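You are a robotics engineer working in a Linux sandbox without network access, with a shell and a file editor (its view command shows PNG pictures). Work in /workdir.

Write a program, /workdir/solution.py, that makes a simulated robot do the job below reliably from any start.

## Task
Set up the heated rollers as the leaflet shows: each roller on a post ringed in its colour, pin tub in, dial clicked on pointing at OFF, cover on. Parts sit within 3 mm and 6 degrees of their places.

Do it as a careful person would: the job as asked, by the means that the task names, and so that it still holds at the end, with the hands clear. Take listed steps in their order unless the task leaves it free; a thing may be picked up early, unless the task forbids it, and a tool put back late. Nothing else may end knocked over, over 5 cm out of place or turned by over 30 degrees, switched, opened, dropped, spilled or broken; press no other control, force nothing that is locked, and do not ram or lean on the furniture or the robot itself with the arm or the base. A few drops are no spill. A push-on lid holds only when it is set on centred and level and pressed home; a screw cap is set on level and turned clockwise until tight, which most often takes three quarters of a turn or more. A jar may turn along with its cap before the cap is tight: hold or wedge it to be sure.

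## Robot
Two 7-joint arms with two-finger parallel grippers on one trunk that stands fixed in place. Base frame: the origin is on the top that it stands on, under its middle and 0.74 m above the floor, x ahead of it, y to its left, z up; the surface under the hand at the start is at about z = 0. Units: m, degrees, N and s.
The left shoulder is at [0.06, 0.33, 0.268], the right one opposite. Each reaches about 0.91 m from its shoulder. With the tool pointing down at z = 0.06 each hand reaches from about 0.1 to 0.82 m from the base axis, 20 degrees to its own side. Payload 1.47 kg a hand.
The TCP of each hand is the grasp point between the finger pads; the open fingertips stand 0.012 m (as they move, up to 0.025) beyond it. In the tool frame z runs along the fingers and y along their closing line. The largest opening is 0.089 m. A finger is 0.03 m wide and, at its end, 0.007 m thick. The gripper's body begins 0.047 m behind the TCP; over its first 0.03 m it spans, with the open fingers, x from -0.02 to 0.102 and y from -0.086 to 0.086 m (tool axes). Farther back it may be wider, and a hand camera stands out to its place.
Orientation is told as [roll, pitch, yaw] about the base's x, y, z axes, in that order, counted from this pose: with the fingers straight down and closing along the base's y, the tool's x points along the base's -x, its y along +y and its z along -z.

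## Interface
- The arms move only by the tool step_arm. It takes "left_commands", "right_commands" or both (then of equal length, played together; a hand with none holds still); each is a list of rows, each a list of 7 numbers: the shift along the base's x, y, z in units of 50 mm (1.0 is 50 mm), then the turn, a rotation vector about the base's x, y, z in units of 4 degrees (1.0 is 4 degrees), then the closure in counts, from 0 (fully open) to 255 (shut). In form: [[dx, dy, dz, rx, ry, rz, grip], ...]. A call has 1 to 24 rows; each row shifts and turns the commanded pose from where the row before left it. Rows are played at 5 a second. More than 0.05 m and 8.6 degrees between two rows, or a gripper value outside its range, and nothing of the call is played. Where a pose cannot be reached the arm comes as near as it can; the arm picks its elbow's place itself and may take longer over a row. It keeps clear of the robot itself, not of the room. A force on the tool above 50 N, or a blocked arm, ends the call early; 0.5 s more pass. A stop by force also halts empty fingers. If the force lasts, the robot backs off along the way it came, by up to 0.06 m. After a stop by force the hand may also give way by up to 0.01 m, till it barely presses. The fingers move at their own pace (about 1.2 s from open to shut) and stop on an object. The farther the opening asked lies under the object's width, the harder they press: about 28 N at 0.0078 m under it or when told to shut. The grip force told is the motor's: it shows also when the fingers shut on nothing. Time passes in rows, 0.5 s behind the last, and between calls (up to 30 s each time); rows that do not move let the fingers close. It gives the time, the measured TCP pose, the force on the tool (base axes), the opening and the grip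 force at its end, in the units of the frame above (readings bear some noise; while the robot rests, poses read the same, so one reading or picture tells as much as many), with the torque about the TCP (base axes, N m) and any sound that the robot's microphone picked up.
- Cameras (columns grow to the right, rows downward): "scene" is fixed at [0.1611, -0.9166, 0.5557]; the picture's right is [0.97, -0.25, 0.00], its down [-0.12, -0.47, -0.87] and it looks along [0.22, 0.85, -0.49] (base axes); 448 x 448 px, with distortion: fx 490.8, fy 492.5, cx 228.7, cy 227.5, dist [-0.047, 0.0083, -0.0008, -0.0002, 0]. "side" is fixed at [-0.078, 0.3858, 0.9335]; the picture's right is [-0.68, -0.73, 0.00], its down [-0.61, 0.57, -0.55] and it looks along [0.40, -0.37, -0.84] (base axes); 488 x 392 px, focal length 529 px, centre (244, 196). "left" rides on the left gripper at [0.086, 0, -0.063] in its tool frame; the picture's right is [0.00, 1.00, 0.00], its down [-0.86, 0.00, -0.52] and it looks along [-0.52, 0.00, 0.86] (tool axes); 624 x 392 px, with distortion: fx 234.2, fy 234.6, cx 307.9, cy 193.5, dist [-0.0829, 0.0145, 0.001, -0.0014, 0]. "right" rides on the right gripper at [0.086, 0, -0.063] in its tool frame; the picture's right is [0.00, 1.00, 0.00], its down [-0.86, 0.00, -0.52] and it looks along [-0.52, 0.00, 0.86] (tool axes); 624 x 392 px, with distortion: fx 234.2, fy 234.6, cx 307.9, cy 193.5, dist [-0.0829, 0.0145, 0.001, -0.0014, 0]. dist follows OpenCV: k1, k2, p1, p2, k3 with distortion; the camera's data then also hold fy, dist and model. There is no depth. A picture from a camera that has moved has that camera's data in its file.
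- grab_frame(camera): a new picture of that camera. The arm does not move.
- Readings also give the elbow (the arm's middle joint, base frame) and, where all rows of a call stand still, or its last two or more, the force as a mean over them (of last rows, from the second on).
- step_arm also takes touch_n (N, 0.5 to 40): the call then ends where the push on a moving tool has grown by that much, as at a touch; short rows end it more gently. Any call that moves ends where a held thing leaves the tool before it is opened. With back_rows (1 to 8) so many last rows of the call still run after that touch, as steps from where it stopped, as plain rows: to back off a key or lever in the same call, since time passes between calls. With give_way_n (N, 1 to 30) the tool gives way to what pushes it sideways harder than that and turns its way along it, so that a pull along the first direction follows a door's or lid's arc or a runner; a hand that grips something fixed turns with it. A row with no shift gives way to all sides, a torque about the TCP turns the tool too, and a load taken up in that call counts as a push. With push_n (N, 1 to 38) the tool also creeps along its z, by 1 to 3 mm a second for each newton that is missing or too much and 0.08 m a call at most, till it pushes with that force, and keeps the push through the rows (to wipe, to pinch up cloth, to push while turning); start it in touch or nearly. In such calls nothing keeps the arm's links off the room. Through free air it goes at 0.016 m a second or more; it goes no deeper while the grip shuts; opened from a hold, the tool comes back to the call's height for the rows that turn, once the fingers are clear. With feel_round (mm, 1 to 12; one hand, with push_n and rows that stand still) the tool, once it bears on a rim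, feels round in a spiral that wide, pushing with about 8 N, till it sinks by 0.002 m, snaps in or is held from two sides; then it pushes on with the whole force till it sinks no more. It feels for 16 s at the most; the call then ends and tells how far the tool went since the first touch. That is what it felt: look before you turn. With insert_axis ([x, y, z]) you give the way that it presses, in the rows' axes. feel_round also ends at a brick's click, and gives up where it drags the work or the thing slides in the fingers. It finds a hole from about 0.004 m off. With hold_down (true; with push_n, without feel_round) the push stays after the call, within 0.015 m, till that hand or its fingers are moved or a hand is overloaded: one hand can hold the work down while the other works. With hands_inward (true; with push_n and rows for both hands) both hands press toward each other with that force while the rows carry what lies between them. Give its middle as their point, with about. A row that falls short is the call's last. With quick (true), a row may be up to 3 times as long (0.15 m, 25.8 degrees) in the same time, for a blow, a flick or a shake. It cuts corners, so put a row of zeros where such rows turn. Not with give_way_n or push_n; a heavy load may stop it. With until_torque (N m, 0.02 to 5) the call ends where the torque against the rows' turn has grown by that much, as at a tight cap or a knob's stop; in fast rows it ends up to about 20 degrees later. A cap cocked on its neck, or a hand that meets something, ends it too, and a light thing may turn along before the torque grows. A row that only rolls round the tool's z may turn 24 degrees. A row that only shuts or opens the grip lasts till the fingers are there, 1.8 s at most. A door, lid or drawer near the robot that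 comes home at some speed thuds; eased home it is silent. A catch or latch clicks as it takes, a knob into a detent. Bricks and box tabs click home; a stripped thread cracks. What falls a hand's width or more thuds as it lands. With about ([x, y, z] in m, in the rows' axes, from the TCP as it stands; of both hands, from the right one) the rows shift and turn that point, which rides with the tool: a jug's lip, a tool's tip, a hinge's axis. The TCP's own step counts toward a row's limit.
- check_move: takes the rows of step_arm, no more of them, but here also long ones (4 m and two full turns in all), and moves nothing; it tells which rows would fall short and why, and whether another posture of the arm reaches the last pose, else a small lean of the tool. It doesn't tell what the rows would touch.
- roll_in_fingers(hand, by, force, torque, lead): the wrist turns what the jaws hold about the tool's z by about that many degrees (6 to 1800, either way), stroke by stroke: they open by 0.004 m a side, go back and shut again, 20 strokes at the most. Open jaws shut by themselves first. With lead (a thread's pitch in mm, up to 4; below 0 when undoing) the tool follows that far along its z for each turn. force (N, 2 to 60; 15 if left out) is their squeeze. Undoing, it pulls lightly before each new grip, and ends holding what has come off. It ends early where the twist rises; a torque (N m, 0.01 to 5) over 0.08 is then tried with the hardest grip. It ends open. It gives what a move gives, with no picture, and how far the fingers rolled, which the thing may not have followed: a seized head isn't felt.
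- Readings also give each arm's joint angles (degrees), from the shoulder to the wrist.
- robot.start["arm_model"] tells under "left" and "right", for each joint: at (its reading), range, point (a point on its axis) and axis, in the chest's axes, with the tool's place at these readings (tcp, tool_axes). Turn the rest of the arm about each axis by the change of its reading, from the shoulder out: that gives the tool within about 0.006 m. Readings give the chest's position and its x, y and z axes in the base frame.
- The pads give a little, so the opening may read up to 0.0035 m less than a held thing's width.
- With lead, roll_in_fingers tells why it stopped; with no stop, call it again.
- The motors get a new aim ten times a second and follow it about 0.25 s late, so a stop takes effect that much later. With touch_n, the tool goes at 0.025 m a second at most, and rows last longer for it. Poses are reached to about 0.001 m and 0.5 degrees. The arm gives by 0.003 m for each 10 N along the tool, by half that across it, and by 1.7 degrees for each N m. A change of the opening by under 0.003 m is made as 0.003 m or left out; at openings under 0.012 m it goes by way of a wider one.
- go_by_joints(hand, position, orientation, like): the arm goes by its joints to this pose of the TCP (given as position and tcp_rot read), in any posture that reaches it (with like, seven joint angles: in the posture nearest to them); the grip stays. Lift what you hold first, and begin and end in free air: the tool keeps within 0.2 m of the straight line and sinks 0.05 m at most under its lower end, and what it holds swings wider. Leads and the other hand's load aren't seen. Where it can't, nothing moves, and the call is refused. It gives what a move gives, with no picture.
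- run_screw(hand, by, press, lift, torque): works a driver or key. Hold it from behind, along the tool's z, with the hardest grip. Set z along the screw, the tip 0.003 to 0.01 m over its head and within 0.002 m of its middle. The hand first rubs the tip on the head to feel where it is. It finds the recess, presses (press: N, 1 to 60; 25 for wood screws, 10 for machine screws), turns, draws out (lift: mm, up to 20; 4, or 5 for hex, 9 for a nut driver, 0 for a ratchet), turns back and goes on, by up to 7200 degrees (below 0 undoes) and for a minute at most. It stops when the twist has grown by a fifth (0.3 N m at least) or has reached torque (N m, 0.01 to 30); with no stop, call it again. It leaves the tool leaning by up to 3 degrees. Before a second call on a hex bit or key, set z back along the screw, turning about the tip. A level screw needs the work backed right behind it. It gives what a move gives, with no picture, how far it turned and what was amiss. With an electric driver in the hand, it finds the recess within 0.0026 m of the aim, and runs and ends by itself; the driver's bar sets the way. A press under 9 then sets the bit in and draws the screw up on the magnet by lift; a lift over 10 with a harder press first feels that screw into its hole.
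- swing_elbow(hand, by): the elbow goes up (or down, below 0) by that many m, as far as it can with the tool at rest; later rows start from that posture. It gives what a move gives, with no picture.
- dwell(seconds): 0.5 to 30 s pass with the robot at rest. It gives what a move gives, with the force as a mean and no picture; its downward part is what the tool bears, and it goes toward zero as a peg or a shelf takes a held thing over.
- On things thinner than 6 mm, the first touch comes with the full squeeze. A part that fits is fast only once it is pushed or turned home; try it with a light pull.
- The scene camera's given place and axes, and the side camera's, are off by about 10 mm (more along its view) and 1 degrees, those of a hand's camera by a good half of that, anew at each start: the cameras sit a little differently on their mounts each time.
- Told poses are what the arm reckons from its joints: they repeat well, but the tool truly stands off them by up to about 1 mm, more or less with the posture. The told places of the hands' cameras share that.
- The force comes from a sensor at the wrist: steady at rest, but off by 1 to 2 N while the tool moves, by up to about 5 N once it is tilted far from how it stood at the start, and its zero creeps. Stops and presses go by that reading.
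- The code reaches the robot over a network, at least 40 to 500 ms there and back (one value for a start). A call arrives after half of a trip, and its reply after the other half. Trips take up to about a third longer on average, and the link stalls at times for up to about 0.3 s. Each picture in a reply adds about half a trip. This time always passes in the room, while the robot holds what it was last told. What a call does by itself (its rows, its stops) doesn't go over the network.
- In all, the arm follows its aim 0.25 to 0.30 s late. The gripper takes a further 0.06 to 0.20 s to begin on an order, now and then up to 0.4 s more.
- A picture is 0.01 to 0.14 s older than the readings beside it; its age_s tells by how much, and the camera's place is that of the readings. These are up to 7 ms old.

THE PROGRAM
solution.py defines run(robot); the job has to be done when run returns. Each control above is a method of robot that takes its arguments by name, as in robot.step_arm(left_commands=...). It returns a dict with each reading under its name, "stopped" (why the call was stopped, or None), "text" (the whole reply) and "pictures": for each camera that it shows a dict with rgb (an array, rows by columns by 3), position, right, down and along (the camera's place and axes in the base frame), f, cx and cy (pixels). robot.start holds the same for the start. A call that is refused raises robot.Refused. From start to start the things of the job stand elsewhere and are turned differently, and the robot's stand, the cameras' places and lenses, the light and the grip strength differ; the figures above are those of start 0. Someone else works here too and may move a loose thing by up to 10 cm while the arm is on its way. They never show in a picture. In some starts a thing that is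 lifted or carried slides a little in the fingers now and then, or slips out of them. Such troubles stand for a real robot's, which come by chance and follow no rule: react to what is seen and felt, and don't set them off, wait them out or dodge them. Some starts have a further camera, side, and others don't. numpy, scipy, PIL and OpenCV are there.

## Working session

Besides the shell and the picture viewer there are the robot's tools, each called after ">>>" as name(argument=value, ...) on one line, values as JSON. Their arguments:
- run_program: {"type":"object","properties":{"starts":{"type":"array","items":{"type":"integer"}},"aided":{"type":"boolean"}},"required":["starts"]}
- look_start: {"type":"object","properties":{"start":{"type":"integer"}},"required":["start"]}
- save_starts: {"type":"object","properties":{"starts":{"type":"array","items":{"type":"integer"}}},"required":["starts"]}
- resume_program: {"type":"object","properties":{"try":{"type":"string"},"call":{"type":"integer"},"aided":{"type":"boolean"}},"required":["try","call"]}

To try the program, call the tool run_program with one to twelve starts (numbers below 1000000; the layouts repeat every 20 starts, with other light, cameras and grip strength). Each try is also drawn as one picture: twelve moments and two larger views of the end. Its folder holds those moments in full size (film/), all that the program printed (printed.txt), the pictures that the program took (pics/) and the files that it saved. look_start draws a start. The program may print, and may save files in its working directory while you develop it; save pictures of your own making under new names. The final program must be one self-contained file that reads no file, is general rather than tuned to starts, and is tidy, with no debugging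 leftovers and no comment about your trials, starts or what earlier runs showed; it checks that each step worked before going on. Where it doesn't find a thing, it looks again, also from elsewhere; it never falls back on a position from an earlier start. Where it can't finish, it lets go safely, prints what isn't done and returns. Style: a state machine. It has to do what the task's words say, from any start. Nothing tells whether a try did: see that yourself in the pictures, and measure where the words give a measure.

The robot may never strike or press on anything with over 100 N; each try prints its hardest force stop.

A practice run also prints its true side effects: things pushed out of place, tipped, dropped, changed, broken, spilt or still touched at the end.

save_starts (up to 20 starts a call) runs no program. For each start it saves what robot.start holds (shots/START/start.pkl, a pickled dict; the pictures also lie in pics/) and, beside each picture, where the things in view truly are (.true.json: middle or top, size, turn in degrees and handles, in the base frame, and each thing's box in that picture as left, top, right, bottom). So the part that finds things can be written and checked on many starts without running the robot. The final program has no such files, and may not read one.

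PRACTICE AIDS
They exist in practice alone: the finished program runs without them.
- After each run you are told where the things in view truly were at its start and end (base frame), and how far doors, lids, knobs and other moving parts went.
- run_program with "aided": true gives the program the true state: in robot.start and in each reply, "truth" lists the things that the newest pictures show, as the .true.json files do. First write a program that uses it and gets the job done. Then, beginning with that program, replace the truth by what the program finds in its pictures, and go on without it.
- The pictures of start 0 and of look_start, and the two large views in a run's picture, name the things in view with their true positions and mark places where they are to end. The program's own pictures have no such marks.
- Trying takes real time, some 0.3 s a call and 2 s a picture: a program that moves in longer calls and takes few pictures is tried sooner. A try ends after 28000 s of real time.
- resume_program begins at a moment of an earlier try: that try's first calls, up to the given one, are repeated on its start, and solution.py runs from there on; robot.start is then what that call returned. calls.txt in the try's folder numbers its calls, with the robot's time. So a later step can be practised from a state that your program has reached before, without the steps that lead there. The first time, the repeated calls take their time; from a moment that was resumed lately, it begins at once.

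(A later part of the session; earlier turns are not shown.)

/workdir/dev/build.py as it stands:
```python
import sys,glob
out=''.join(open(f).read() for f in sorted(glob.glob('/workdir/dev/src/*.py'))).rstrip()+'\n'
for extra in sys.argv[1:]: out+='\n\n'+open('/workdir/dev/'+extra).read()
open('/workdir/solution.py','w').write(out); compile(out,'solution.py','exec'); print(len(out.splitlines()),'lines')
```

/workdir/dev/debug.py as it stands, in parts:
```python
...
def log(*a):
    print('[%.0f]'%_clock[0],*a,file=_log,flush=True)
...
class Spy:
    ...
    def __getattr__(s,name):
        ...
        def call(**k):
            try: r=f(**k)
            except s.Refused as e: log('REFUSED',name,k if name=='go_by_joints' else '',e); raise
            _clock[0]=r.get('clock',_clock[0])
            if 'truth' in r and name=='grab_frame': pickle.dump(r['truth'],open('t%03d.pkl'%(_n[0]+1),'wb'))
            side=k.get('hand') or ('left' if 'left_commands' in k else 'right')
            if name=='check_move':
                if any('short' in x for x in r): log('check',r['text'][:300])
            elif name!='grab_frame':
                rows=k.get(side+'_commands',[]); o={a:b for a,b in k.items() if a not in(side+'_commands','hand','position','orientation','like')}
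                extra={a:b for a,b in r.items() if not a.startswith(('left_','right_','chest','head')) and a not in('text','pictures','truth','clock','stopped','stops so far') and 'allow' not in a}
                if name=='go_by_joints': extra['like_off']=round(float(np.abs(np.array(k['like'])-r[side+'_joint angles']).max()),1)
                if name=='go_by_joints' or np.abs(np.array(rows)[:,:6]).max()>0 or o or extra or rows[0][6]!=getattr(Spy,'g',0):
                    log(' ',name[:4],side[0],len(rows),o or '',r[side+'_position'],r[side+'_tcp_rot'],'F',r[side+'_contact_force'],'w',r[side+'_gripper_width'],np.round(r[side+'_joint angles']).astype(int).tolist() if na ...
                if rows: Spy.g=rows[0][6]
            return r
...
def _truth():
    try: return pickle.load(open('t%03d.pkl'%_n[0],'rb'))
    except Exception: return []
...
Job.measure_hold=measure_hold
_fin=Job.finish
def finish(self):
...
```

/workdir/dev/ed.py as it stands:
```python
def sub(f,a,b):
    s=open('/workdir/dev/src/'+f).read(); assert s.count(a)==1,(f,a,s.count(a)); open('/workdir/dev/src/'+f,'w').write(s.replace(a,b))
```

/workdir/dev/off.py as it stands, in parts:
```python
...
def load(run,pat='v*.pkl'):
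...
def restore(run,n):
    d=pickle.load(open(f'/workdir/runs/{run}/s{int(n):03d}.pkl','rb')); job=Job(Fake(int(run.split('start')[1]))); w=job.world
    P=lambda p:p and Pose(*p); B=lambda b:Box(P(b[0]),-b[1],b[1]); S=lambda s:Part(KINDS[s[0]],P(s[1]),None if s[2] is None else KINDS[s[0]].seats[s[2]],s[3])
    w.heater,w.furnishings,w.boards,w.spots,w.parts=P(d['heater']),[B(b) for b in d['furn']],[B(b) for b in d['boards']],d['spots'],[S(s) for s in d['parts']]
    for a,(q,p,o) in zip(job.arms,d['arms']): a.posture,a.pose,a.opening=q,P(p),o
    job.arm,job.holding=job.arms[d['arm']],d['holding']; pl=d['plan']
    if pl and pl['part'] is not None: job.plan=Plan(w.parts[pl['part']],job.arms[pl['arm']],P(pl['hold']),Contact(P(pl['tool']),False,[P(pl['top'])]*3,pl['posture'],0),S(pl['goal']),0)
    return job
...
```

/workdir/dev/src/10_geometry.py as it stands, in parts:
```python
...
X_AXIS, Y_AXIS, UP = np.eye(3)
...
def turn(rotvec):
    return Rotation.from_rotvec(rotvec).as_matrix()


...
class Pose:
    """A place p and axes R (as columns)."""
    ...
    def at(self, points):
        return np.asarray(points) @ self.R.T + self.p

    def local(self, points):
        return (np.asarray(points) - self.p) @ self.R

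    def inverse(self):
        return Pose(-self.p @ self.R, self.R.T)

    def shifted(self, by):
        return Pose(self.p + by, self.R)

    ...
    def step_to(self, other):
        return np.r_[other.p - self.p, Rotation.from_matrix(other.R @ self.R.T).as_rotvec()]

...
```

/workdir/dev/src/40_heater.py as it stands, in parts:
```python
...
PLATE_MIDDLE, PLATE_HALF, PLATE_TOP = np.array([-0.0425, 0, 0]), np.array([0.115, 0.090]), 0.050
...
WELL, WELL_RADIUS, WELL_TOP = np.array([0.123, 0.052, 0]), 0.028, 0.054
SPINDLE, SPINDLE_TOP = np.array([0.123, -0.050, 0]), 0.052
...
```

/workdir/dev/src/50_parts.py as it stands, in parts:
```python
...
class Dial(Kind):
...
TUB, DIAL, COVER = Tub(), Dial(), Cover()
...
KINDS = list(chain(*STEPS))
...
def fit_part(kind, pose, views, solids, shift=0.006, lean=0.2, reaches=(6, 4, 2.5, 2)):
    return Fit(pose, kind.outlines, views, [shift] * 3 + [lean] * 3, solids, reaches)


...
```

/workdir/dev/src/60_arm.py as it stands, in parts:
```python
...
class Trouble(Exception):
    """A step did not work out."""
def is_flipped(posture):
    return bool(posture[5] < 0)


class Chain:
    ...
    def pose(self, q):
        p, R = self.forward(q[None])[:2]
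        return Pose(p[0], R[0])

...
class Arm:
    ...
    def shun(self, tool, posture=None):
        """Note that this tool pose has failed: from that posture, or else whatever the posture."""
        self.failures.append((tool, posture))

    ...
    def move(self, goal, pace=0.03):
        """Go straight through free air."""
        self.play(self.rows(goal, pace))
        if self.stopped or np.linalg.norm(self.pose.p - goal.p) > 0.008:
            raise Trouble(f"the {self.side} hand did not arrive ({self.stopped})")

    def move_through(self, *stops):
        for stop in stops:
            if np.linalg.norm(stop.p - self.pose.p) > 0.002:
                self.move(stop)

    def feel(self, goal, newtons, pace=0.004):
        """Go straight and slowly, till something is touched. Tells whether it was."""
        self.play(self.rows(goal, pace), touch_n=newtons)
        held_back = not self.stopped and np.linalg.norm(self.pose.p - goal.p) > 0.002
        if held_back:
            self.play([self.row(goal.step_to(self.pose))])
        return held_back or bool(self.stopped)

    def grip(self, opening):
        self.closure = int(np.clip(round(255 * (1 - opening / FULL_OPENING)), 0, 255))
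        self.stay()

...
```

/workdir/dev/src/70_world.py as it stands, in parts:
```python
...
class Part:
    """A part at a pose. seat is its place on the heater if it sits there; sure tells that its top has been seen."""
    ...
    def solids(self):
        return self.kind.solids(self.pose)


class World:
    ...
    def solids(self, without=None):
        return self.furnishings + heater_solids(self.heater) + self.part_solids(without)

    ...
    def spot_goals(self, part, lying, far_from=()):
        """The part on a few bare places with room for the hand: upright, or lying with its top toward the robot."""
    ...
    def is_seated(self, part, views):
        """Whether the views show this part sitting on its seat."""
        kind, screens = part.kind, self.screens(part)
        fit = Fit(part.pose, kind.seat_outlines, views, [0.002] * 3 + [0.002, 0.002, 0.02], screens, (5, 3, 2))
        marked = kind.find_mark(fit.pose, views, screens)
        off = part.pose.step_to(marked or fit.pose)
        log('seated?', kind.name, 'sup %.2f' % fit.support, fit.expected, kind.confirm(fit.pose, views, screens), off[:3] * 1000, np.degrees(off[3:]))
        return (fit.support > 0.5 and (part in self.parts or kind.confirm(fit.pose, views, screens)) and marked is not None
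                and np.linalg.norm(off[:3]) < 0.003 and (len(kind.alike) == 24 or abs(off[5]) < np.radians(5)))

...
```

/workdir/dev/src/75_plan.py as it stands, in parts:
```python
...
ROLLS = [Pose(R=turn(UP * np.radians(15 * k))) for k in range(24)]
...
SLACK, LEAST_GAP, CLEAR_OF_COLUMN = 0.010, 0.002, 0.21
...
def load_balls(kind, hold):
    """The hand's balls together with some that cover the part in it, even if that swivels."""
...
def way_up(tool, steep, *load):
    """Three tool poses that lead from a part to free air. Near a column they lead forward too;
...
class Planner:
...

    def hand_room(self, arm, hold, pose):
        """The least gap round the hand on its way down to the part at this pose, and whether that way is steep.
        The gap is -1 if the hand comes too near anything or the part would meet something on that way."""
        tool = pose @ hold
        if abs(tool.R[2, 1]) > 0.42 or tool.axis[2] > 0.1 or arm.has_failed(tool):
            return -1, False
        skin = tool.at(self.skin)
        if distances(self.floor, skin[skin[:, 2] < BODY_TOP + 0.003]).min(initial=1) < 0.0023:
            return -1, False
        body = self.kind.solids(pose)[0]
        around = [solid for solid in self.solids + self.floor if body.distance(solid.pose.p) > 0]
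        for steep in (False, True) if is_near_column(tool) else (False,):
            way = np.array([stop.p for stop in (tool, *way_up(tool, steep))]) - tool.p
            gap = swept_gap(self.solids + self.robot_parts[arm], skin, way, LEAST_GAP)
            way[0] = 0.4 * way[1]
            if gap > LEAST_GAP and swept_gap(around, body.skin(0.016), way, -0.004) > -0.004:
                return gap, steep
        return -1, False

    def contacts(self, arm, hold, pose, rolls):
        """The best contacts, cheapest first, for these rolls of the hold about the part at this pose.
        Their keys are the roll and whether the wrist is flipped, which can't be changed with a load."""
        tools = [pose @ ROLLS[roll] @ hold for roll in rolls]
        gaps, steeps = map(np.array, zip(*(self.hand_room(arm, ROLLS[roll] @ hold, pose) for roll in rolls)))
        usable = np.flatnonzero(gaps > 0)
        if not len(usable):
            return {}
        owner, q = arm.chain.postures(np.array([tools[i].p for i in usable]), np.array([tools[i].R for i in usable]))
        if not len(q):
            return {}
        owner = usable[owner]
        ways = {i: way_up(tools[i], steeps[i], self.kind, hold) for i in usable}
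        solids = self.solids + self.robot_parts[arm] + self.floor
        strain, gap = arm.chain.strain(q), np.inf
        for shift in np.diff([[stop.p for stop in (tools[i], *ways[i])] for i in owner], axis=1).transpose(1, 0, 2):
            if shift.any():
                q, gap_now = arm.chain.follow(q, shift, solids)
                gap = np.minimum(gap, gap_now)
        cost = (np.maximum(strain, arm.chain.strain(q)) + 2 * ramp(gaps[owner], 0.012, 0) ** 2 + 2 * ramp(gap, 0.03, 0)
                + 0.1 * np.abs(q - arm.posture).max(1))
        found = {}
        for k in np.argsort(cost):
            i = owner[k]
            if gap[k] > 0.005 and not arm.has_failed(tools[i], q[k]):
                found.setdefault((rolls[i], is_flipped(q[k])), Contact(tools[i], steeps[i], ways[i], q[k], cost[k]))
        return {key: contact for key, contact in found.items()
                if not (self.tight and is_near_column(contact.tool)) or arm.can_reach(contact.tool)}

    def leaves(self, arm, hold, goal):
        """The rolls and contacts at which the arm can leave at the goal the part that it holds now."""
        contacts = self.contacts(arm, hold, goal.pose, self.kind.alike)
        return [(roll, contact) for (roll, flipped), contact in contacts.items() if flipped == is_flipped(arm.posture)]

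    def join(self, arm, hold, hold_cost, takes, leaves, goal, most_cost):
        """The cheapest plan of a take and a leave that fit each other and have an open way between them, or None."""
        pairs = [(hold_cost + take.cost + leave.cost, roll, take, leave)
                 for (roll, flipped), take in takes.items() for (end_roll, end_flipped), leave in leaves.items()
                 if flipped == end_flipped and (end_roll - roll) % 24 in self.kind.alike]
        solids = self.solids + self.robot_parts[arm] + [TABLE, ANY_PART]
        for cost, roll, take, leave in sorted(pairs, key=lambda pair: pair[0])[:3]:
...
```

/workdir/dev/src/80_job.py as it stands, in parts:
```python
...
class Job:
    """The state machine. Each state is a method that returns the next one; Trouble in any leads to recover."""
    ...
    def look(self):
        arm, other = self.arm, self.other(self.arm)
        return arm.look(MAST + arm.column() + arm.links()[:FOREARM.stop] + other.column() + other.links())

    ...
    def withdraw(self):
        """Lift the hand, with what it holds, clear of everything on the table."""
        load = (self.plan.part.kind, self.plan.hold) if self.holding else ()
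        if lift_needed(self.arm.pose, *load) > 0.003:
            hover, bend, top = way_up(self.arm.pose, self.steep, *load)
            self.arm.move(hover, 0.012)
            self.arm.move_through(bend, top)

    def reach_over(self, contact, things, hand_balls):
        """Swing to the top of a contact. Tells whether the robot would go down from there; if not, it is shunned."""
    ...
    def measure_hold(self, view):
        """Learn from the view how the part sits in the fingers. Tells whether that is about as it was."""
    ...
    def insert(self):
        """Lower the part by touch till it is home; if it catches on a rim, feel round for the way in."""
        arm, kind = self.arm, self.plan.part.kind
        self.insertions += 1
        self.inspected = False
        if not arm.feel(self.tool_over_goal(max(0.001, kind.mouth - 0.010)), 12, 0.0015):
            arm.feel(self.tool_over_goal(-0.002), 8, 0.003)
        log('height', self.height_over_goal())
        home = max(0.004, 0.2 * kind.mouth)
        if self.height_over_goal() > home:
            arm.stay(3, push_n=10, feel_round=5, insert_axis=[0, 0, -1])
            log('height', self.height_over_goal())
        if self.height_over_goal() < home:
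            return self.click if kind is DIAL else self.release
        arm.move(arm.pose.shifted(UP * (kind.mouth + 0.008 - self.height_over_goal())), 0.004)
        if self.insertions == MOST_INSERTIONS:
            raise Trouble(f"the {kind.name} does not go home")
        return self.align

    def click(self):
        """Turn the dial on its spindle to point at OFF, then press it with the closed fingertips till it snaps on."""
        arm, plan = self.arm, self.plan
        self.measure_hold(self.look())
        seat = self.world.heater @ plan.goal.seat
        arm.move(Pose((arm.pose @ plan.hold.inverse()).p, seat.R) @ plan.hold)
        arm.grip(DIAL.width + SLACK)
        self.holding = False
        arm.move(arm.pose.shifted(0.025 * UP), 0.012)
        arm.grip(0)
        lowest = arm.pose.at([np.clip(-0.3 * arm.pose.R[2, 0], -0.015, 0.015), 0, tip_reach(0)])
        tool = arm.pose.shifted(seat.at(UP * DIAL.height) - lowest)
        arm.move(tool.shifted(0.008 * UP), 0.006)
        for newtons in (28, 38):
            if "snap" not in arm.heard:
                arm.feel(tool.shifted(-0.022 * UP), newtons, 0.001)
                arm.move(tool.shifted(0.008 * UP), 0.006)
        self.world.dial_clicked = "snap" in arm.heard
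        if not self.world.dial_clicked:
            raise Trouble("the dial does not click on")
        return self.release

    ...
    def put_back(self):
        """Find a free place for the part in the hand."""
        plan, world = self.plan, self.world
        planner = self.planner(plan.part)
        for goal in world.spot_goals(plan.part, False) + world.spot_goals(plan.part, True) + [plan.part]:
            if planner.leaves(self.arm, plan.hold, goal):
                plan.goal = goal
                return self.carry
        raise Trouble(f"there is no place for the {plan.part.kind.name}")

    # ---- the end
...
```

```bash
cd /workdir/dev; cp -r src src_bak7; cat ed.py; sed -n '/^def swept_gap/,/^def /p' src/10_geometry.py; cat > e70.py <<'E'
from ed import sub
P='src/75_plan.py'; J='src/80_job.py'
sub(P,'''    def hand_room(self, arm, hold, pose):
        """The least gap round the hand on its way down to the part at this pose, and whether that way is steep.
        The gap is -1 if the hand comes too near anything or the part would meet something on that way."""''',
'''    def hand_room(self, arm, hold, pose, least_gap):
        """The least gap round the hand on its way down to the part at this pose, and whether that way is steep.
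        The gap is -1 if the hand comes too near anything or the part would meet something on that way."""''')
sub(P,'''.min(initial=1) < 0.0023:''','''.min(initial=1) < 1.15 * least_gap:''')
sub(P,'''skin, way, LEAST_GAP)''','''skin, way, least_gap)''')
sub(P,'''if gap > LEAST_GAP and''','''if gap > least_gap and''')
sub(P,'''    def contacts(self, arm, hold, pose, rolls):''','''    def contacts(self, arm, hold, pose, rolls, least_gap=LEAST_GAP):''')
sub(P,'''        gaps, steeps = map(np.array, zip(*(self.hand_room(arm, ROLLS[roll] @ hold, pose) for roll in rolls)))
        usable = np.flatnonzero(gaps > 0)''','''        rooms = [self.hand_room(arm, ROLLS[roll] @ hold, pose, least_gap) for roll in rolls]
        gaps, steeps = map(np.array, zip(*rooms))
        usable = np.flatnonzero(gaps > least_gap)''')
sub(P,'''        """The rolls and contacts at which the arm can leave at the goal the part that it holds now."""
        contacts = self.contacts(arm, hold, goal.pose, self.kind.alike)
        return [(roll, contact) for (roll, flipped), contact in contacts.items() if flipped == is_flipped(arm.posture)]
''','''        """The rolls and contacts at which the arm can leave at the goal the part that it holds now.
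        If there are none with room to spare, the fingers may come right up to what is there."""
        for least_gap in (LEAST_GAP, -0.001):
            contacts = self.contacts(arm, hold, goal.pose, self.kind.alike, least_gap)
            found = [(roll, contact) for (roll, flipped), contact in contacts.items()
                     if flipped == is_flipped(arm.posture)]
            if found:
                return found
        return []
''')
sub(J,'''        """Find a free place for the part in the hand."""
        plan, world = self.plan, self.world
        planner = self.planner(plan.part)
        for goal in world.spot_goals(plan.part, False) + world.spot_goals(plan.part, True) + [plan.part]:
            if planner.leaves(self.arm, plan.hold, goal):
                plan.goal = goal
                return self.carry
        raise Trouble(f"there is no place for the {plan.part.kind.name}")
''','''        """Find a free place for the part in the hand; failing that, take it back the way that it came."""
        plan, world, kind = self.plan, self.world, self.plan.part.kind
        planner = self.planner(plan.part)
        for goal in world.spot_goals(plan.part, False) + world.spot_goals(plan.part, True) + [plan.part]:
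            if planner.leaves(self.arm, plan.hold, goal):
                plan.goal = goal
                return self.carry
        if not self.reach_over(plan.contact, world.solids(plan.part), load_balls(kind, plan.hold)):
            raise Trouble(f"there is no place for the {kind.name}")
        self.arm.shun(plan.contact.tool)
        plan.goal = Part(kind, plan.contact.tool @ plan.hold.inverse())
        return self.set_aside
''')
sub(J,'''            return self.click if kind is DIAL else self.release''','''            return self.point_dial if kind is DIAL else self.release''')
sub(J,'''    def click(self):
        """Turn the dial on its spindle to point at OFF, then press it with the closed fingertips till it snaps on."""
        arm, plan = self.arm, self.plan
        self.measure_hold(self.look())
        seat = self.world.heater @ plan.goal.seat
        arm.move(Pose((arm.pose @ plan.hold.inverse()).p, seat.R) @ plan.hold)
        arm.grip(DIAL.width + SLACK)
        self.holding = False
        arm.move(arm.pose.shifted(0.025 * UP), 0.012)
        arm.grip(0)
''','''    def point_dial(self):
        """Leave the dial on its spindle and see from above where it points; turn it till that is OFF."""
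        arm, part, tool = self.arm, self.plan.part, self.arm.pose
        part.pose = seat = self.world.heater @ self.plan.goal.seat
        self.holding = False
        for turns_left in (3, 2, 1, 0):
            arm.grip(DIAL.width + SLACK)
            self.withdraw()
            views, screens = [self.look()], self.world.screens(part)
            fit = fit_part(DIAL, seat.shifted(0.002 * UP), views, screens, 0.001, 0.05, (4, 3, 2))
            marked = DIAL.find_mark(fit.pose, views, screens)
            log('point', fit.support, seat.step_to(fit.pose)[:3] * 1000, marked and np.degrees(seat.step_to(marked)[3:]))
            if fit.support < 0.5 or not marked:
                raise Trouble("the dial does not sit on its spindle")
            off = seat.step_to(marked)[5]
            arm.move_through(*way_up(tool, self.steep)[1::-1])
            if abs(off) < np.radians(1.5 if turns_left else 4):
                return self.click
            if turns_left:
                arm.feel(tool, 4)
                arm.grip(0)
                tool = seat @ Pose(R=turn(-UP * off)) @ seat.inverse() @ arm.pose
                arm.move(tool)
        raise Trouble("the dial does not stay pointing at OFF")

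    def click(self):
        """Press the dial with the closed fingertips till it snaps on."""
        arm, seat = self.arm, self.plan.part.pose
        arm.grip(0)
''')
sub('src/70_world.py','abs(off[5]) < np.radians(5)','abs(off[5]) < np.radians(6)')
sub('debug.py','''_fin=Job.finish''','''_fm=Dial.find_mark
def find_mark(self,pose,views,solids):
    r=_fm(self,pose,views,solids)
    if sys._getframe(1).f_code.co_name=='point_dial':
        T={t['name']:t for t in _truth()}
        D=[t for n,t in T.items() if 'dial' in n]
        if D: log('TRUEDIAL',D[0]['centre'],'tilt',D[0]['tilt'],'yaw',D[0]['yaw'],T.get('roller heater',{}).get('yaw'))
    return r
Dial.find_mark=find_mark
_fin=Job.finish''')
sub('debug.py','''if any('short' in x for x in r): log(''','''if len(k.get(side+'_commands',[]))>1 and any('short' in x for x in r): log(''')
E
python e70.py; python build.py debug.py; cat > t61.py <<'E'
from off import *
job=restore('025_start415',100)
arm,plan=job.arm,job.plan
j=restore('025_start415',102)
print(j.planner(j.plan.part).leaves(j.arm,j.plan.hold,j.plan.goal))
E
OMP_NUM_THREADS=1 python t61.py
```

```text
def sub(f,a,b):
    s=open('/workdir/dev/src/'+f).read(); assert s.count(a)==1,(f,a,s.count(a)); open('/workdir/dev/src/'+f,'w').write(s.replace(a,b))
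def swept_gap(solids, points, way, too_near):
    """The points' least distance from the solids as they go from each of the way's shifts to the next."""
    least = np.inf
    for start, end in zip(way, way[1:]):
        gone, length = 0, np.linalg.norm(end - start)
        while gone <= length and least > too_near:
            gap = distances(solids, points + start + (end - start) * gone / max(length, 1e-6), 0.025).min()
            least, gone = min(least, gap), gone + max(gap, 0.006)
    return least


def solve_robust(misfit, start, prior, scale, rounds=4):
2363 lines
[]Traceback (most recent call last):
  File "/workdir/dev/e70.py", line 3, in <module>
    sub(P,'''    def hand_room(self, arm, hold, pose):
    ~~~^^^^^^^^^^^^^^^^^^^^^^^^^^^^^^^^^^^^^^^^^^^^^^^
            """The least gap round the hand on its way down to the part at this pose, and whether that way is steep.
            ^^^^^^^^^^^^^^^^^^^^^^^^^^^^^^^^^^^^^^^^^^^^^^^^^^^^^^^^^^^^^^^^^^^^^^^^^^^^^^^^^^^^^^^^^^^^^^^^^^^^^^^^
    ...<2 lines>...
            """The least gap round the hand on its way down to the part at this pose, and whether that way is steep.
            ^^^^^^^^^^^^^^^^^^^^^^^^^^^^^^^^^^^^^^^^^^^^^^^^^^^^^^^^^^^^^^^^^^^^^^^^^^^^^^^^^^^^^^^^^^^^^^^^^^^^^^^^
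            The gap is -1 if the hand comes too near anything or the part would meet something on that way."""''')
            ^^^^^^^^^^^^^^^^^^^^^^^^^^^^^^^^^^^^^^^^^^^^^^^^^^^^^^^^^^^^^^^^^^^^^^^^^^^^^^^^^^^^^^^^^^^^^^^^^^^^^^
  File "/workdir/dev/ed.py", line 2, in sub
    s=open('/workdir/dev/src/'+f).read(); assert s.count(a)==1,(f,a,s.count(a)); open('/workdir/dev/src/'+f,'w').write(s.replace(a,b))
      ~~~~^^^^^^^^^^^^^^^^^^^^^^^
FileNotFoundError: [Errno 2] No such file or directory: '/workdir/dev/src/src/75_plan.py'
```

```bash
cd /workdir/dev; sed -i "s#P='src/75_plan.py'; J='src/80_job.py'#P='75_plan.py'; J='80_job.py'#; s#sub('src/70_world.py'#sub('70_world.py'#; s#sub('debug.py'#sub('../debug.py'#" e70.py; python e70.py; python build.py debug.py; OMP_NUM_THREADS=1 python t61.py; sed -n '/def point_dial/,/def set_aside/p' src/80_job.py
```

```text
2402 lines
[(0, <off.Contact object at 0x7f3b6770c690>)]
    def point_dial(self):
        """Leave the dial on its spindle and see from above where it points; turn it till that is OFF."""
        arm, part, tool = self.arm, self.plan.part, self.arm.pose
        part.pose = seat = self.world.heater @ self.plan.goal.seat
        self.holding = False
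        for turns_left in (3, 2, 1, 0):
            arm.grip(DIAL.width + SLACK)
            self.withdraw()
            views, screens = [self.look()], self.world.screens(part)
            fit = fit_part(DIAL, seat.shifted(0.002 * UP), views, screens, 0.001, 0.05, (4, 3, 2))
            marked = DIAL.find_mark(fit.pose, views, screens)
            log('point', fit.support, seat.step_to(fit.pose)[:3] * 1000, marked and np.degrees(seat.step_to(marked)[3:]))
            if fit.support < 0.5 or not marked:
                raise Trouble("the dial does not sit on its spindle")
            off = seat.step_to(marked)[5]
            arm.move_through(*way_up(tool, self.steep)[1::-1])
            if abs(off) < np.radians(1.5 if turns_left else 4):
                return self.click
            if turns_left:
                arm.feel(tool, 4)
                arm.grip(0)
                tool = seat @ Pose(R=turn(-UP * off)) @ seat.inverse() @ arm.pose
                arm.move(tool)
        raise Trouble("the dial does not stay pointing at OFF")

    def click(self):
        """Press the dial with the closed fingertips till it snaps on."""
        arm, seat = self.arm, self.plan.part.pose
        arm.grip(0)
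        lowest = arm.pose.at([np.clip(-0.3 * arm.pose.R[2, 0], -0.015, 0.015), 0, tip_reach(0)])
        tool = arm.pose.shifted(seat.at(UP * DIAL.height) - lowest)
        arm.move(tool.shifted(0.008 * UP), 0.006)
        for newtons in (28, 38):
            if "snap" not in arm.heard:
                arm.feel(tool.shifted(-0.022 * UP), newtons, 0.001)
                arm.move(tool.shifted(0.008 * UP), 0.006)
        self.world.dial_clicked = "snap" in arm.heard
        if not self.world.dial_clicked:
            raise Trouble("the dial does not click on")
        return self.release

    def set_aside(self):
```

```bash
cd /workdir/dev; python - <<'E'
from ed import sub
sub('80_job.py','''            if abs(off) < np.radians(1.5 if turns_left else 4):''','''            if abs(off) < np.radians(1.5 if turns_left else 4) or "snap" in arm.heard:''')
E
python build.py debug.py; cat > t62.py <<'E'
from off import *
NAMES={'pink roller':'pink hair','purple roller':'purple hair','teal roller':'teal hair','pin tub':'pin tub','dial':'heat dial','cover':'roller cover'}
E={}
for run in sorted(glob.glob('/workdir/runs/02[35]_*')):
    run=os.path.basename(run)
    if '415' in run: continue
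    T=[]
    for f in sorted(glob.glob(f'/workdir/runs/{run}/t[0-9]*.pkl'))[-5:]:
        for t in pickle.load(open(f,'rb')):
            if t not in T: T.append(t)
    n=int(sorted(glob.glob(f'/workdir/runs/{run}/s[0-9]*.pkl'))[-1][-7:-4]); j=restore(run,n)
    H=[t for t in T if t['name']=='roller heater'][0]
    h=Pose(np.r_[H['centre'][:2],0],j.world.heater.R)
    s=run+' heater err %s'%((j.world.heater.p-h.p)*1000).round(1)
    for k in KINDS[3:]:
        U=[t for t in T if NAMES[k.name] in t['name']]
        if not U: continue
        e=(h.local(np.array(U[-1]['centre']))-k.seats[0].at(UP*k.height/2))*1000; E.setdefault(k.name,[]).append(e); s+=' %s %s'%(k.name,e.round(1))
    print(s)
for k,e in E.items(): print(k,np.mean(e,0).round(2),np.std(e,0).round(2))
print(WELL,PLATE_MIDDLE,SPINDLE)
E
OMP_NUM_THREADS=1 python t62.py; cat src/40_heater.py | head -50
```

```text
2402 lines
023_start304 heater err [ 1.5 -0.5  0. ] pin tub [-0.2  0.5 -0. ] dial [ 0.2  0.5 -0. ] cover [1.5 0.8 0.5]
023_start308 heater err [-0.1 -0.2  0. ] pin tub [1.1 0.3 0. ] dial [1.2 0.2 0. ] cover [ 1.5 -0.4  0.5]
023_start310 heater err [-0.9 -0.3  0. ] pin tub [1. 1. 0.] dial [ 1. -0. -0.] cover [1.5 0.  0.5]
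023_start312 heater err [-1.5 -0.   0. ] pin tub [0.9 0.  0. ] dial [ 0.9 -0.4 -0. ] cover [1.3 0.4 0.5]
023_start314 heater err [-1.2 -1.1  0. ] pin tub [-0.  -0.1  0. ] dial [ 0.8 -0.4 -0. ] cover [ 1.4 -0.6  0.5]
023_start319 heater err [-0.7  0.2  0. ] pin tub [ 1.4 -0.3  0. ] dial [ 0.9 -0.4 -0. ] cover [-0.6 -1.1  0.5]
025_start400 heater err [-0.6 -1.7  0. ] pin tub [ 0.5 -0.6  0. ] dial [ 1.1 -0.2 -0. ] cover [-1.1 -0.6  0.5]
025_start401 heater err [0.9 0.1 0. ] pin tub [0.8 0.8 0. ] dial [ 1.7  0.6 -0. ] cover [2.5 1.  0.5]
025_start402 heater err [ 1.1 -0.5  0. ] pin tub [ 2.6 -0.5  0. ] dial [ 1.5 -0.3 -0. ] cover [-0.4 -0.7  0.5]
025_start405 heater err [ 2.5 -0.3  0. ] pin tub [2.3 0.5 0. ] dial [ 1.5 -0.4  0. ] cover [ 2.2 -0.2  0.5]
025_start406 heater err [1.  1.3 0. ] pin tub [ 2.5 -0.3  0. ] dial [ 0.8 -0.5 -0. ] cover [-0.3 -0.1  0.5]
025_start407 heater err [-0.7 -1.2  0. ] pin tub [ 1.4 -0.   0. ] dial [ 1.6 -0.  -0. ] cover [ 1.5 -0.7  0.5]
025_start408 heater err [-1.1 -2.   0. ] pin tub [0.  0.5 0. ] dial [ 1.2  0.4 -0. ] cover [1.5 0.5 0.5]
025_start413 heater err [ 0.6 -1.3  0. ] pin tub [ 1.   0.4 -0. ] dial [ 0.5  0.3 -0. ] cover [1.5 0.2 0.5]
025_start416 heater err [ 0.4 -1.5  0. ] pin tub [1.2 0.5 0. ] dial [ 0.9 -0.2 -0. ] cover [ 1.2 -0.1  0.5]
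025_start417 heater err [ 1.  -0.6  0. ] pin tub [ 2.1 -0.1  0. ] dial [ 1.2  0.2 -0. ] cover [2.2 0.6 0.5]
025_start418 heater err [-1.  2.  0.] pin tub [ 1.8 -0.5  0. ] dial [ 1.   0.1 -0. ] cover [0.3 0.5 0.5]
pin tub [1.2  0.12 0.  ] [0.84 0.47 0.  ]
dial [ 1.06 -0.04 -0.  ] [0.37 0.35 0.  ]
cover [ 1.04 -0.01  0.5 ] [1.02 0.59 0.  ]
[0.123 0.052 0.   ] [-0.0425  0.      0.    ] [ 0.123 -0.05   0.   ]
# ---------------------------------------------------------------- the heater

TABLE_LOW, TABLE_HIGH = np.array([-0.02, -0.9]), np.array([0.72, 0.9])
BOARD_TOP = 0.008

# The heater's frame lies on the table under its middle: x toward the controls, y toward the pink row.
BODY_HALF, BODY_TOP = np.array([0.1675, 0.1025]), 0.042
PLATE_MIDDLE, PLATE_HALF, PLATE_TOP = np.array([-0.0425, 0, 0]), np.array([0.115, 0.090]), 0.050
POST_TOP, POST_CHAMFER = 0.102, 0.0025
POST_RADIUS = {"pink": 0.012, "purple": 0.009, "teal": 0.006}
RING_RADIUS = {"pink": 0.022, "purple": 0.019, "teal": 0.0155}
POSTS = ([("pink", PLATE_MIDDLE + (0.070 * k, 0.056, 0)) for k in (-1, 0, 1)]
         + [("purple", PLATE_MIDDLE + (0.056 * k, -0.002, 0)) for k in (-1.5, -0.5, 0.5, 1.5)]
         + [("teal", PLATE_MIDDLE + (0.056 * k, -0.058, 0)) for k in (-1.5, -0.5, 0.5, 1.5)])
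WELL, WELL_RADIUS, WELL_TOP = np.array([0.123, 0.052, 0]), 0.028, 0.054
SPINDLE, SPINDLE_TOP = np.array([0.123, -0.050, 0]), 0.052
OFF_DIRECTION = Y_AXIS


def heater_solids(pose):
    solids = [Box(pose, np.r_[-BODY_HALF, 0], np.r_[BODY_HALF, BODY_TOP]),
              Box(pose @ Pose(PLATE_MIDDLE), np.r_[-PLATE_HALF, BODY_TOP], np.r_[PLATE_HALF, PLATE_TOP]),
              Cylinder(pose @ Pose(WELL), WELL_RADIUS, BODY_TOP, WELL_TOP),
              Cylinder(pose @ Pose(SPINDLE), 0.003, BODY_TOP, SPINDLE_TOP)]
    return solids + post_solids(pose)


def post_solids(pose, top=POST_TOP):
    return [Cylinder(pose @ Pose(place), POST_RADIUS[colour], PLATE_TOP, top) for colour, place in POSTS]


def heater_outlines(eye):
    outlines = []
    for colour, place in POSTS:
        outlines.append(disc_outline(place + UP * PLATE_TOP, RING_RADIUS[colour], colour))
        tip = disc_outline(place + UP * (POST_TOP - POST_CHAMFER), POST_RADIUS[colour], "white", 16)
        far = tip.outward @ (eye - place) < 0
        outlines.append(Outline(tip.points[far], tip.tangents[far], tip.outward[far], "white"))
    for i, sign in grid((0, 1), (-1, 1)):
        outward, half = np.eye(3)[i] * sign, np.eye(3)[1 - i] * PLATE_HALF[1 - i]
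        middle = PLATE_MIDDLE + outward * PLATE_HALF[i]
        middle = middle + UP * (BODY_TOP if (eye - middle) @ outward > 0 else PLATE_TOP - 0.001)
        outlines.append(line_outline(middle - half, middle + half, outward, "dark", 24))
    return outlines


class Chart:
    """A grid over the table on which views are laid out at some height."""

    def __init__(self, cell, low=TABLE_LOW, high=TABLE_HIGH):
```

>>> run_program(starts=[415,405,314,409,411,412], aided=true)

```text
start 415: the program ran to its end; ended at 876 s after 537 calls; force stops 0; side effects: none; picture: runs/026_start415/film.png
truly, at the start (base frame, m): roller heater middle [0.299, -0.071, 0.051], turned -177.0 degrees; pink hair roller middle [0.422, 0.35, 0.042], turned -90.0 degrees; pink hair roller middle [0.34, 0.218, 0.042], turned -90.0 degrees; pink hair roller middle [0.258, 0.35, 0.042], turned -90.0 degrees; purple hair roller middle [0.422, 0.284, 0.042], turned -90.0 degrees; purple hair roller middle [0.438, 0.077, 0.016], turned -149.0 degrees; purple hair roller middle [0.258, 0.284, 0.042], turned -90.0 degrees; purple hair roller middle [0.258, 0.152, 0.042], turned -90.0 degrees; teal hair roller middle [0.451, 0.222, 0.042], turned -43.0 degrees; teal hair roller middle [0.34, 0.35, 0.042], turned -90.0 degrees; teal hair roller middle [0.328, 0.127, 0.042], turned 70.0 degrees; teal hair roller middle [0.344, 0.266, 0.042], turned -1.0 degrees; pin tub middle [0.223, -0.318, 0.033], turned -47.0 degrees; roller cover middle [0.451, -0.413, 0.065], turned 175.0 degrees; heat dial middle [0.234, -0.496, 0.017], turned 46.0 degrees; roller board middle [0.34, 0.251, 0.004], turned -90.0 degrees
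truly, at the end (base frame, m): roller heater middle [0.299, -0.071, 0.051], turned -177.0 degrees; pink hair roller middle [0.344, -0.124, 0.084], turned -142.0 degrees; pink hair roller middle [0.274, -0.128, 0.084], turned -168.0 degrees; pink hair roller middle [0.414, -0.12, 0.084], turned -142.0 degrees; purple hair roller middle [0.313, -0.068, 0.084], turned -97.0 degrees; purple hair roller middle [0.257, -0.071, 0.084], turned -53.0 degrees; purple hair roller middle [0.424, -0.061, 0.084], turned -84.0 degrees; purple hair roller middle [0.369, -0.065, 0.084], turned -134.0 degrees; teal hair roller middle [0.365, -0.009, 0.084], turned -98.0 degrees; teal hair roller middle [0.309, -0.012, 0.084], turned -103.0 degrees; teal hair roller middle [0.254, -0.015, 0.084], turned 31.0 degrees; teal hair roller middle [0.421, -0.006, 0.084], turned -59.0 degrees; pin tub middle [0.179, -0.129, 0.067], turned 13.0 degrees; roller cover middle [0.341, -0.068, 0.099], turned -176.0 degrees; heat dial middle [0.172, -0.028, 0.051], turned -176.0 degrees; pink t-shirt middle [0.388, 0.531, 0.048], its own corners (two of the hem, then the upper outer ends) [[0.38, 0.625, 0.008], [0.407, 0.521, 0.006], [0.259, 0.611, 0.016], [0.448, 0.6, 0.005]], the middle of its top edge [0.356, 0.42, 0.008], 12% lying open
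The heated rollers are set up.

start 405: the program ran to its end; ended at 973 s after 605 calls; force stops 0; side effects: none; picture: runs/026_start405/film.png
truly, at the start (base frame, m): roller heater middle [0.282, -0.145, 0.051], turned -7.0 degrees; pink hair roller middle [0.422, 0.3, 0.042], turned -90.0 degrees; pink hair roller middle [0.374, 0.164, 0.042], turned -94.0 degrees; pink hair roller middle [0.191, 0.33, 0.019], turned 69.0 degrees; purple hair roller middle [0.491, 0.232, 0.016], turned -90.0 degrees; purple hair roller middle [0.492, 0.116, 0.016], turned -89.0 degrees; purple hair roller middle [0.246, 0.247, 0.042], turned 17.0 degrees; purple hair roller middle [0.136, 0.15, 0.034], turned -85.0 degrees; teal hair roller middle [0.422, 0.168, 0.042], turned -90.0 degrees; teal hair roller middle [0.306, 0.273, 0.042], turned -18.0 degrees; teal hair roller middle [0.314, 0.09, 0.042], turned -156.0 degrees; teal hair roller middle [0.314, 0.222, 0.042], turned 87.0 degrees; pin tub middle [0.245, -0.381, 0.033], turned -90.0 degrees; roller cover middle [0.399, -0.451, 0.065], turned -90.0 degrees; heat dial middle [0.211, -0.551, 0.015], turned 90.0 degrees; pink t-shirt middle [0.388, 0.481, 0.048], its own corners (two of the hem, then the upper outer ends) [[0.379, 0.575, 0.008], [0.407, 0.471, 0.006], [0.259, 0.562, 0.016], [0.447, 0.55, 0.005]], the middle of its top edge [0.355, 0.371, 0.008], 12% lying open
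truly, at the end (base frame, m): roller heater middle [0.282, -0.145, 0.051], turned -7.0 degrees; pink hair roller middle [0.179, -0.075, 0.084], turned -99.0 degrees; pink hair roller middle [0.248, -0.084, 0.084], turned -95.0 degrees; pink hair roller middle [0.317, -0.093, 0.084], turned 71.0 degrees; purple hair roller middle [0.213, -0.139, 0.084], turned -100.0 degrees; purple hair roller middle [0.157, -0.131, 0.084], turned -166.0 degrees; purple hair roller middle [0.324, -0.153, 0.084], turned -76.0 degrees; purple hair roller middle [0.268, -0.146, 0.084], turned -98.0 degrees; teal hair roller middle [0.205, -0.194, 0.084], turned -104.0 degrees; teal hair roller middle [0.15, -0.186, 0.084], turned -177.0 degrees; teal hair roller middle [0.317, -0.208, 0.084], turned 168.0 degrees; teal hair roller middle [0.261, -0.201, 0.084], turned -5.0 degrees; pin tub middle [0.413, -0.109, 0.067], turned -38.0 degrees; roller cover middle [0.242, -0.14, 0.099], turned -7.0 degrees; heat dial middle [0.399, -0.211, 0.051], turned -9.0 degrees; pink t-shirt middle [0.388, 0.481, 0.048], its own corners (two of the hem, then the upper outer ends) [[0.379, 0.575, 0.008], [0.407, 0.471, 0.006], [0.259, 0.562, 0.016], [0.447, 0.55, 0.005]], the middle of its top edge [0.355, 0.371, 0.008], 12% lying open
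The heated rollers are set up.

start 314: the program ran to its end; ended at 782 s after 507 calls; force stops 0; side effects: none; picture: runs/026_start314/film.png
truly, at the start (base frame, m): roller heater middle [0.236, -0.073, 0.051], turned -95.0 degrees; pink hair roller middle [0.349, 0.349, 0.042], turned 149.0 degrees; pink hair roller middle [0.317, 0.219, 0.042], turned -9.0 degrees; pink hair roller middle [0.208, 0.35, 0.042], turned -90.0 degrees; purple hair roller middle [0.447, 0.291, 0.016], turned -86.0 degrees; purple hair roller middle [0.337, 0.157, 0.042], turned -127.0 degrees; purple hair roller middle [0.208, 0.284, 0.042], turned -90.0 degrees; purple hair roller middle [0.104, 0.151, 0.034], turned -166.0 degrees; teal hair roller middle [0.372, 0.218, 0.042], turned -90.0 degrees; teal hair roller middle [0.289, 0.387, 0.04], turned -80.0 degrees; teal hair roller middle [0.256, 0.141, 0.042], turned -10.0 degrees; teal hair roller middle [0.278, 0.308, 0.042], turned -122.0 degrees; pin tub middle [0.173, -0.383, 0.033], turned 129.0 degrees; roller cover middle [0.349, -0.401, 0.065], turned -90.0 degrees; heat dial middle [0.17, -0.456, 0.017], turned -101.0 degrees; roller set leaflet middle [0.558, -0.036, 0.133], turned -91.0 degrees
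truly, at the end (base frame, m): roller heater middle [0.236, -0.073, 0.051], turned -95.0 degrees; pink hair roller middle [0.295, -0.036, 0.084], turned 30.0 degrees; pink hair roller middle [0.289, -0.106, 0.084], turned -80.0 degrees; pink hair roller middle [0.301, 0.033, 0.084], turned -140.0 degrees; purple hair roller middle [0.23, -0.115, 0.084], turned 27.0 degrees; purple hair roller middle [0.24, -0.003, 0.084], turned 180.0 degrees; purple hair roller middle [0.245, 0.053, 0.084], turned -138.0 degrees; purple hair roller middle [0.235, -0.059, 0.084], turned -171.0 degrees; teal hair roller middle [0.185, 0.002, 0.084], turned -103.0 degrees; teal hair roller middle [0.175, -0.11, 0.084], turned 110.0 degrees; teal hair roller middle [0.179, -0.054, 0.084], turned -66.0 degrees; teal hair roller middle [0.189, 0.057, 0.084], turned -165.0 degrees; pin tub middle [0.278, -0.201, 0.067], turned 162.0 degrees; roller cover middle [0.241, -0.032, 0.099], turned -95.0 degrees; heat dial middle [0.175, -0.192, 0.051], turned -95.0 degrees; pink t-shirt middle [0.338, 0.531, 0.048], its own corners (two of the hem, then the upper outer ends) [[0.329, 0.625, 0.008], [0.357, 0.521, 0.006], [0.209, 0.612, 0.016], [0.397, 0.6, 0.005]], the middle of its top edge [0.305, 0.421, 0.008], 12% lying open
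The heated rollers are set up.

start 409: the program ran to its end; ended at 706 s after 504 calls; force stops 0; side effects: none; picture: runs/026_start409/film.png
truly, at the start (base frame, m): roller heater middle [0.297, -0.096, 0.051], turned -165.0 degrees; pink hair roller middle [0.404, 0.358, 0.042], turned 6.0 degrees; pink hair roller middle [0.343, 0.212, 0.042], turned -92.0 degrees; pink hair roller middle [0.266, 0.347, 0.042], turned -92.0 degrees; purple hair roller middle [0.39, 0.269, 0.042], turned -13.0 degrees; purple hair roller middle [0.409, 0.122, 0.042], turned -57.0 degrees; purple hair roller middle [0.264, 0.281, 0.042], turned -92.0 degrees; purple hair roller middle [0.168, 0.2, 0.034], turned -18.0 degrees; teal hair roller middle [0.416, 0.195, 0.042], turned -120.0 degrees; teal hair roller middle [0.354, 0.365, 0.042], turned -74.0 degrees; teal hair roller middle [0.311, 0.086, 0.012], turned -177.0 degrees; teal hair roller middle [0.346, 0.278, 0.042], turned -92.0 degrees; pin tub middle [0.245, -0.331, 0.033], turned -90.0 degrees; roller cover middle [0.399, -0.401, 0.065], turned -90.0 degrees; heat dial middle [0.236, -0.479, 0.017], turned 48.0 degrees; pink t-shirt middle [0.388, 0.531, 0.048], its own corners (two of the hem, then the upper outer ends) [[0.379, 0.625, 0.008], [0.407, 0.521, 0.006], [0.259, 0.612, 0.016], [0.447, 0.6, 0.005]], the middle of its top edge [0.355, 0.421, 0.008], 12% lying open
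truly, at the end (base frame, m): roller heater middle [0.297, -0.096, 0.051], turned -165.0 degrees; pink hair roller middle [0.352, -0.14, 0.084], turned -80.0 degrees; pink hair roller middle [0.284, -0.158, 0.084], turned -103.0 degrees; pink hair roller middle [0.419, -0.122, 0.084], turned -151.0 degrees; purple hair roller middle [0.256, -0.105, 0.084], turned -60.0 degrees; purple hair roller middle [0.364, -0.076, 0.084], turned -64.0 degrees; purple hair roller middle [0.31, -0.09, 0.084], turned -51.0 degrees; purple hair roller middle [0.419, -0.062, 0.084], turned -14.0 degrees; teal hair roller middle [0.35, -0.022, 0.084], turned -177.0 degrees; teal hair roller middle [0.404, -0.008, 0.084], turned -76.0 degrees; teal hair roller middle [0.242, -0.051, 0.084], turned -107.0 degrees; teal hair roller middle [0.296, -0.036, 0.084], turned -170.0 degrees; pin tub middle [0.19, -0.177, 0.067], turned -17.0 degrees; roller cover middle [0.338, -0.085, 0.099], turned 14.0 degrees; heat dial middle [0.164, -0.079, 0.051], turned -167.0 degrees; pink t-shirt middle [0.388, 0.531, 0.048], its own corners (two of the hem, then the upper outer ends) [[0.379, 0.625, 0.008], [0.407, 0.521, 0.006], [0.259, 0.612, 0.016], [0.447, 0.6, 0.005]], the middle of its top edge [0.355, 0.421, 0.008], 12% lying open
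The heated rollers are set up.

start 411: the program ran to its end; ended at 862 s after 592 calls; force stops 0; side effects: none; picture: runs/026_start411/film.png
truly, at the start (base frame, m): roller heater middle [0.295, -0.092, 0.051], turned -14.0 degrees; pink hair roller middle [0.422, 0.35, 0.042], turned -90.0 degrees; pink hair roller middle [0.36, 0.218, 0.042], turned -73.0 degrees; pink hair roller middle [0.258, 0.35, 0.042], turned -90.0 degrees; purple hair roller middle [0.398, 0.281, 0.042], turned -120.0 degrees; purple hair roller middle [0.44, 0.142, 0.042], turned 90.0 degrees; purple hair roller middle [0.183, 0.291, 0.016], turned 88.0 degrees; purple hair roller middle [0.265, 0.184, 0.042], turned -86.0 degrees; teal hair roller middle [0.45, 0.22, 0.042], turned -118.0 degrees; teal hair roller middle [0.342, 0.335, 0.042], turned -99.0 degrees; teal hair roller middle [0.351, 0.09, 0.012], turned -3.0 degrees; teal hair roller middle [0.333, 0.276, 0.042], turned -138.0 degrees; pin tub middle [0.254, -0.286, 0.033], turned -11.0 degrees; roller cover middle [0.429, -0.414, 0.065], turned 9.0 degrees; heat dial middle [0.252, -0.367, 0.017], turned -91.0 degrees; roller board middle [0.34, 0.251, 0.004], turned -90.0 degrees
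truly, at the end (base frame, m): roller heater middle [0.295, -0.092, 0.051], turned -14.0 degrees; pink hair roller middle [0.2, -0.011, 0.084], turned -92.0 degrees; pink hair roller middle [0.336, -0.044, 0.084], turned -130.0 degrees; pink hair roller middle [0.268, -0.027, 0.084], turned -167.0 degrees; purple hair roller middle [0.172, -0.063, 0.084], turned 109.0 degrees; purple hair roller middle [0.226, -0.077, 0.084], turned 43.0 degrees; purple hair roller middle [0.335, -0.104, 0.084], turned 26.0 degrees; purple hair roller middle [0.28, -0.091, 0.084], turned -160.0 degrees; teal hair roller middle [0.267, -0.144, 0.084], turned -148.0 degrees; teal hair roller middle [0.213, -0.132, 0.084], turned 131.0 degrees; teal hair roller middle [0.158, -0.117, 0.084], turned 91.0 degrees; teal hair roller middle [0.321, -0.158, 0.084], turned -154.0 degrees; pin tub middle [0.428, -0.071, 0.067], turned -7.0 degrees; roller cover middle [0.255, -0.082, 0.099], turned -14.0 degrees; heat dial middle [0.403, -0.17, 0.051], turned -13.0 degrees; pink t-shirt middle [0.388, 0.531, 0.048], its own corners (two of the hem, then the upper outer ends) [[0.379, 0.625, 0.008], [0.407, 0.521, 0.006], [0.259, 0.612, 0.016], [0.447, 0.6, 0.005]], the middle of its top edge [0.355, 0.421, 0.008], 12% lying open
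approach: the dial is no longer where it was
The heated rollers are set up.

start 412: the program ran to its end; ended at 756 s after 508 calls; force stops 0; side effects: none; picture: runs/026_start412/film.png
truly, at the start (base frame, m): roller heater middle [0.34, -0.128, 0.051], turned -95.0 degrees; pink hair roller middle [0.422, 0.3, 0.042], turned -90.0 degrees; pink hair roller middle [0.343, 0.186, 0.042], turned 74.0 degrees; pink hair roller middle [0.258, 0.3, 0.042], turned -90.0 degrees; purple hair roller middle [0.454, 0.224, 0.042], turned 26.0 degrees; purple hair roller middle [0.499, 0.085, 0.016], turned -90.0 degrees; purple hair roller middle [0.304, 0.246, 0.042], turned 11.0 degrees; purple hair roller middle [0.195, 0.153, 0.034], turned -168.0 degrees; teal hair roller middle [0.409, 0.163, 0.042], turned -38.0 degrees; teal hair roller middle [0.32, 0.315, 0.042], turned 135.0 degrees; teal hair roller middle [0.34, 0.102, 0.042], turned -90.0 degrees; teal hair roller middle [0.375, 0.241, 0.042], turned 166.0 degrees; pin tub middle [0.245, -0.386, 0.033], turned -90.0 degrees; roller cover middle [0.399, -0.458, 0.065], turned -90.0 degrees; heat dial middle [0.26, -0.486, 0.017], turned -98.0 degrees; roller board middle [0.34, 0.201, 0.004], turned -90.0 degrees
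truly, at the end (base frame, m): roller heater middle [0.34, -0.128, 0.051], turned -95.0 degrees; pink hair roller middle [0.4, -0.091, 0.084], turned -134.0 degrees; pink hair roller middle [0.394, -0.161, 0.084], turned 51.0 degrees; pink hair roller middle [0.406, -0.021, 0.084], turned -122.0 degrees; purple hair roller middle [0.349, -0.002, 0.084], turned -28.0 degrees; purple hair roller middle [0.335, -0.169, 0.084], turned 28.0 degrees; purple hair roller middle [0.345, -0.058, 0.084], turned -73.0 degrees; purple hair roller middle [0.34, -0.114, 0.084], turned 130.0 degrees; teal hair roller middle [0.294, 0.003, 0.084], turned -42.0 degrees; teal hair roller middle [0.284, -0.108, 0.084], turned 106.0 degrees; teal hair roller middle [0.279, -0.164, 0.084], turned -87.0 degrees; teal hair roller middle [0.289, -0.053, 0.084], turned 94.0 degrees; pin tub middle [0.38, -0.256, 0.067], turned -43.0 degrees; roller cover middle [0.344, -0.086, 0.099], turned -95.0 degrees; heat dial middle [0.279, -0.247, 0.051], turned -95.0 degrees; pink t-shirt middle [0.388, 0.481, 0.048], its own corners (two of the hem, then the upper outer ends) [[0.38, 0.575, 0.008], [0.407, 0.471, 0.006], [0.259, 0.561, 0.016], [0.448, 0.55, 0.005]], the middle of its top edge [0.356, 0.37, 0.008], 12% lying open
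The heated rollers are set up.
```

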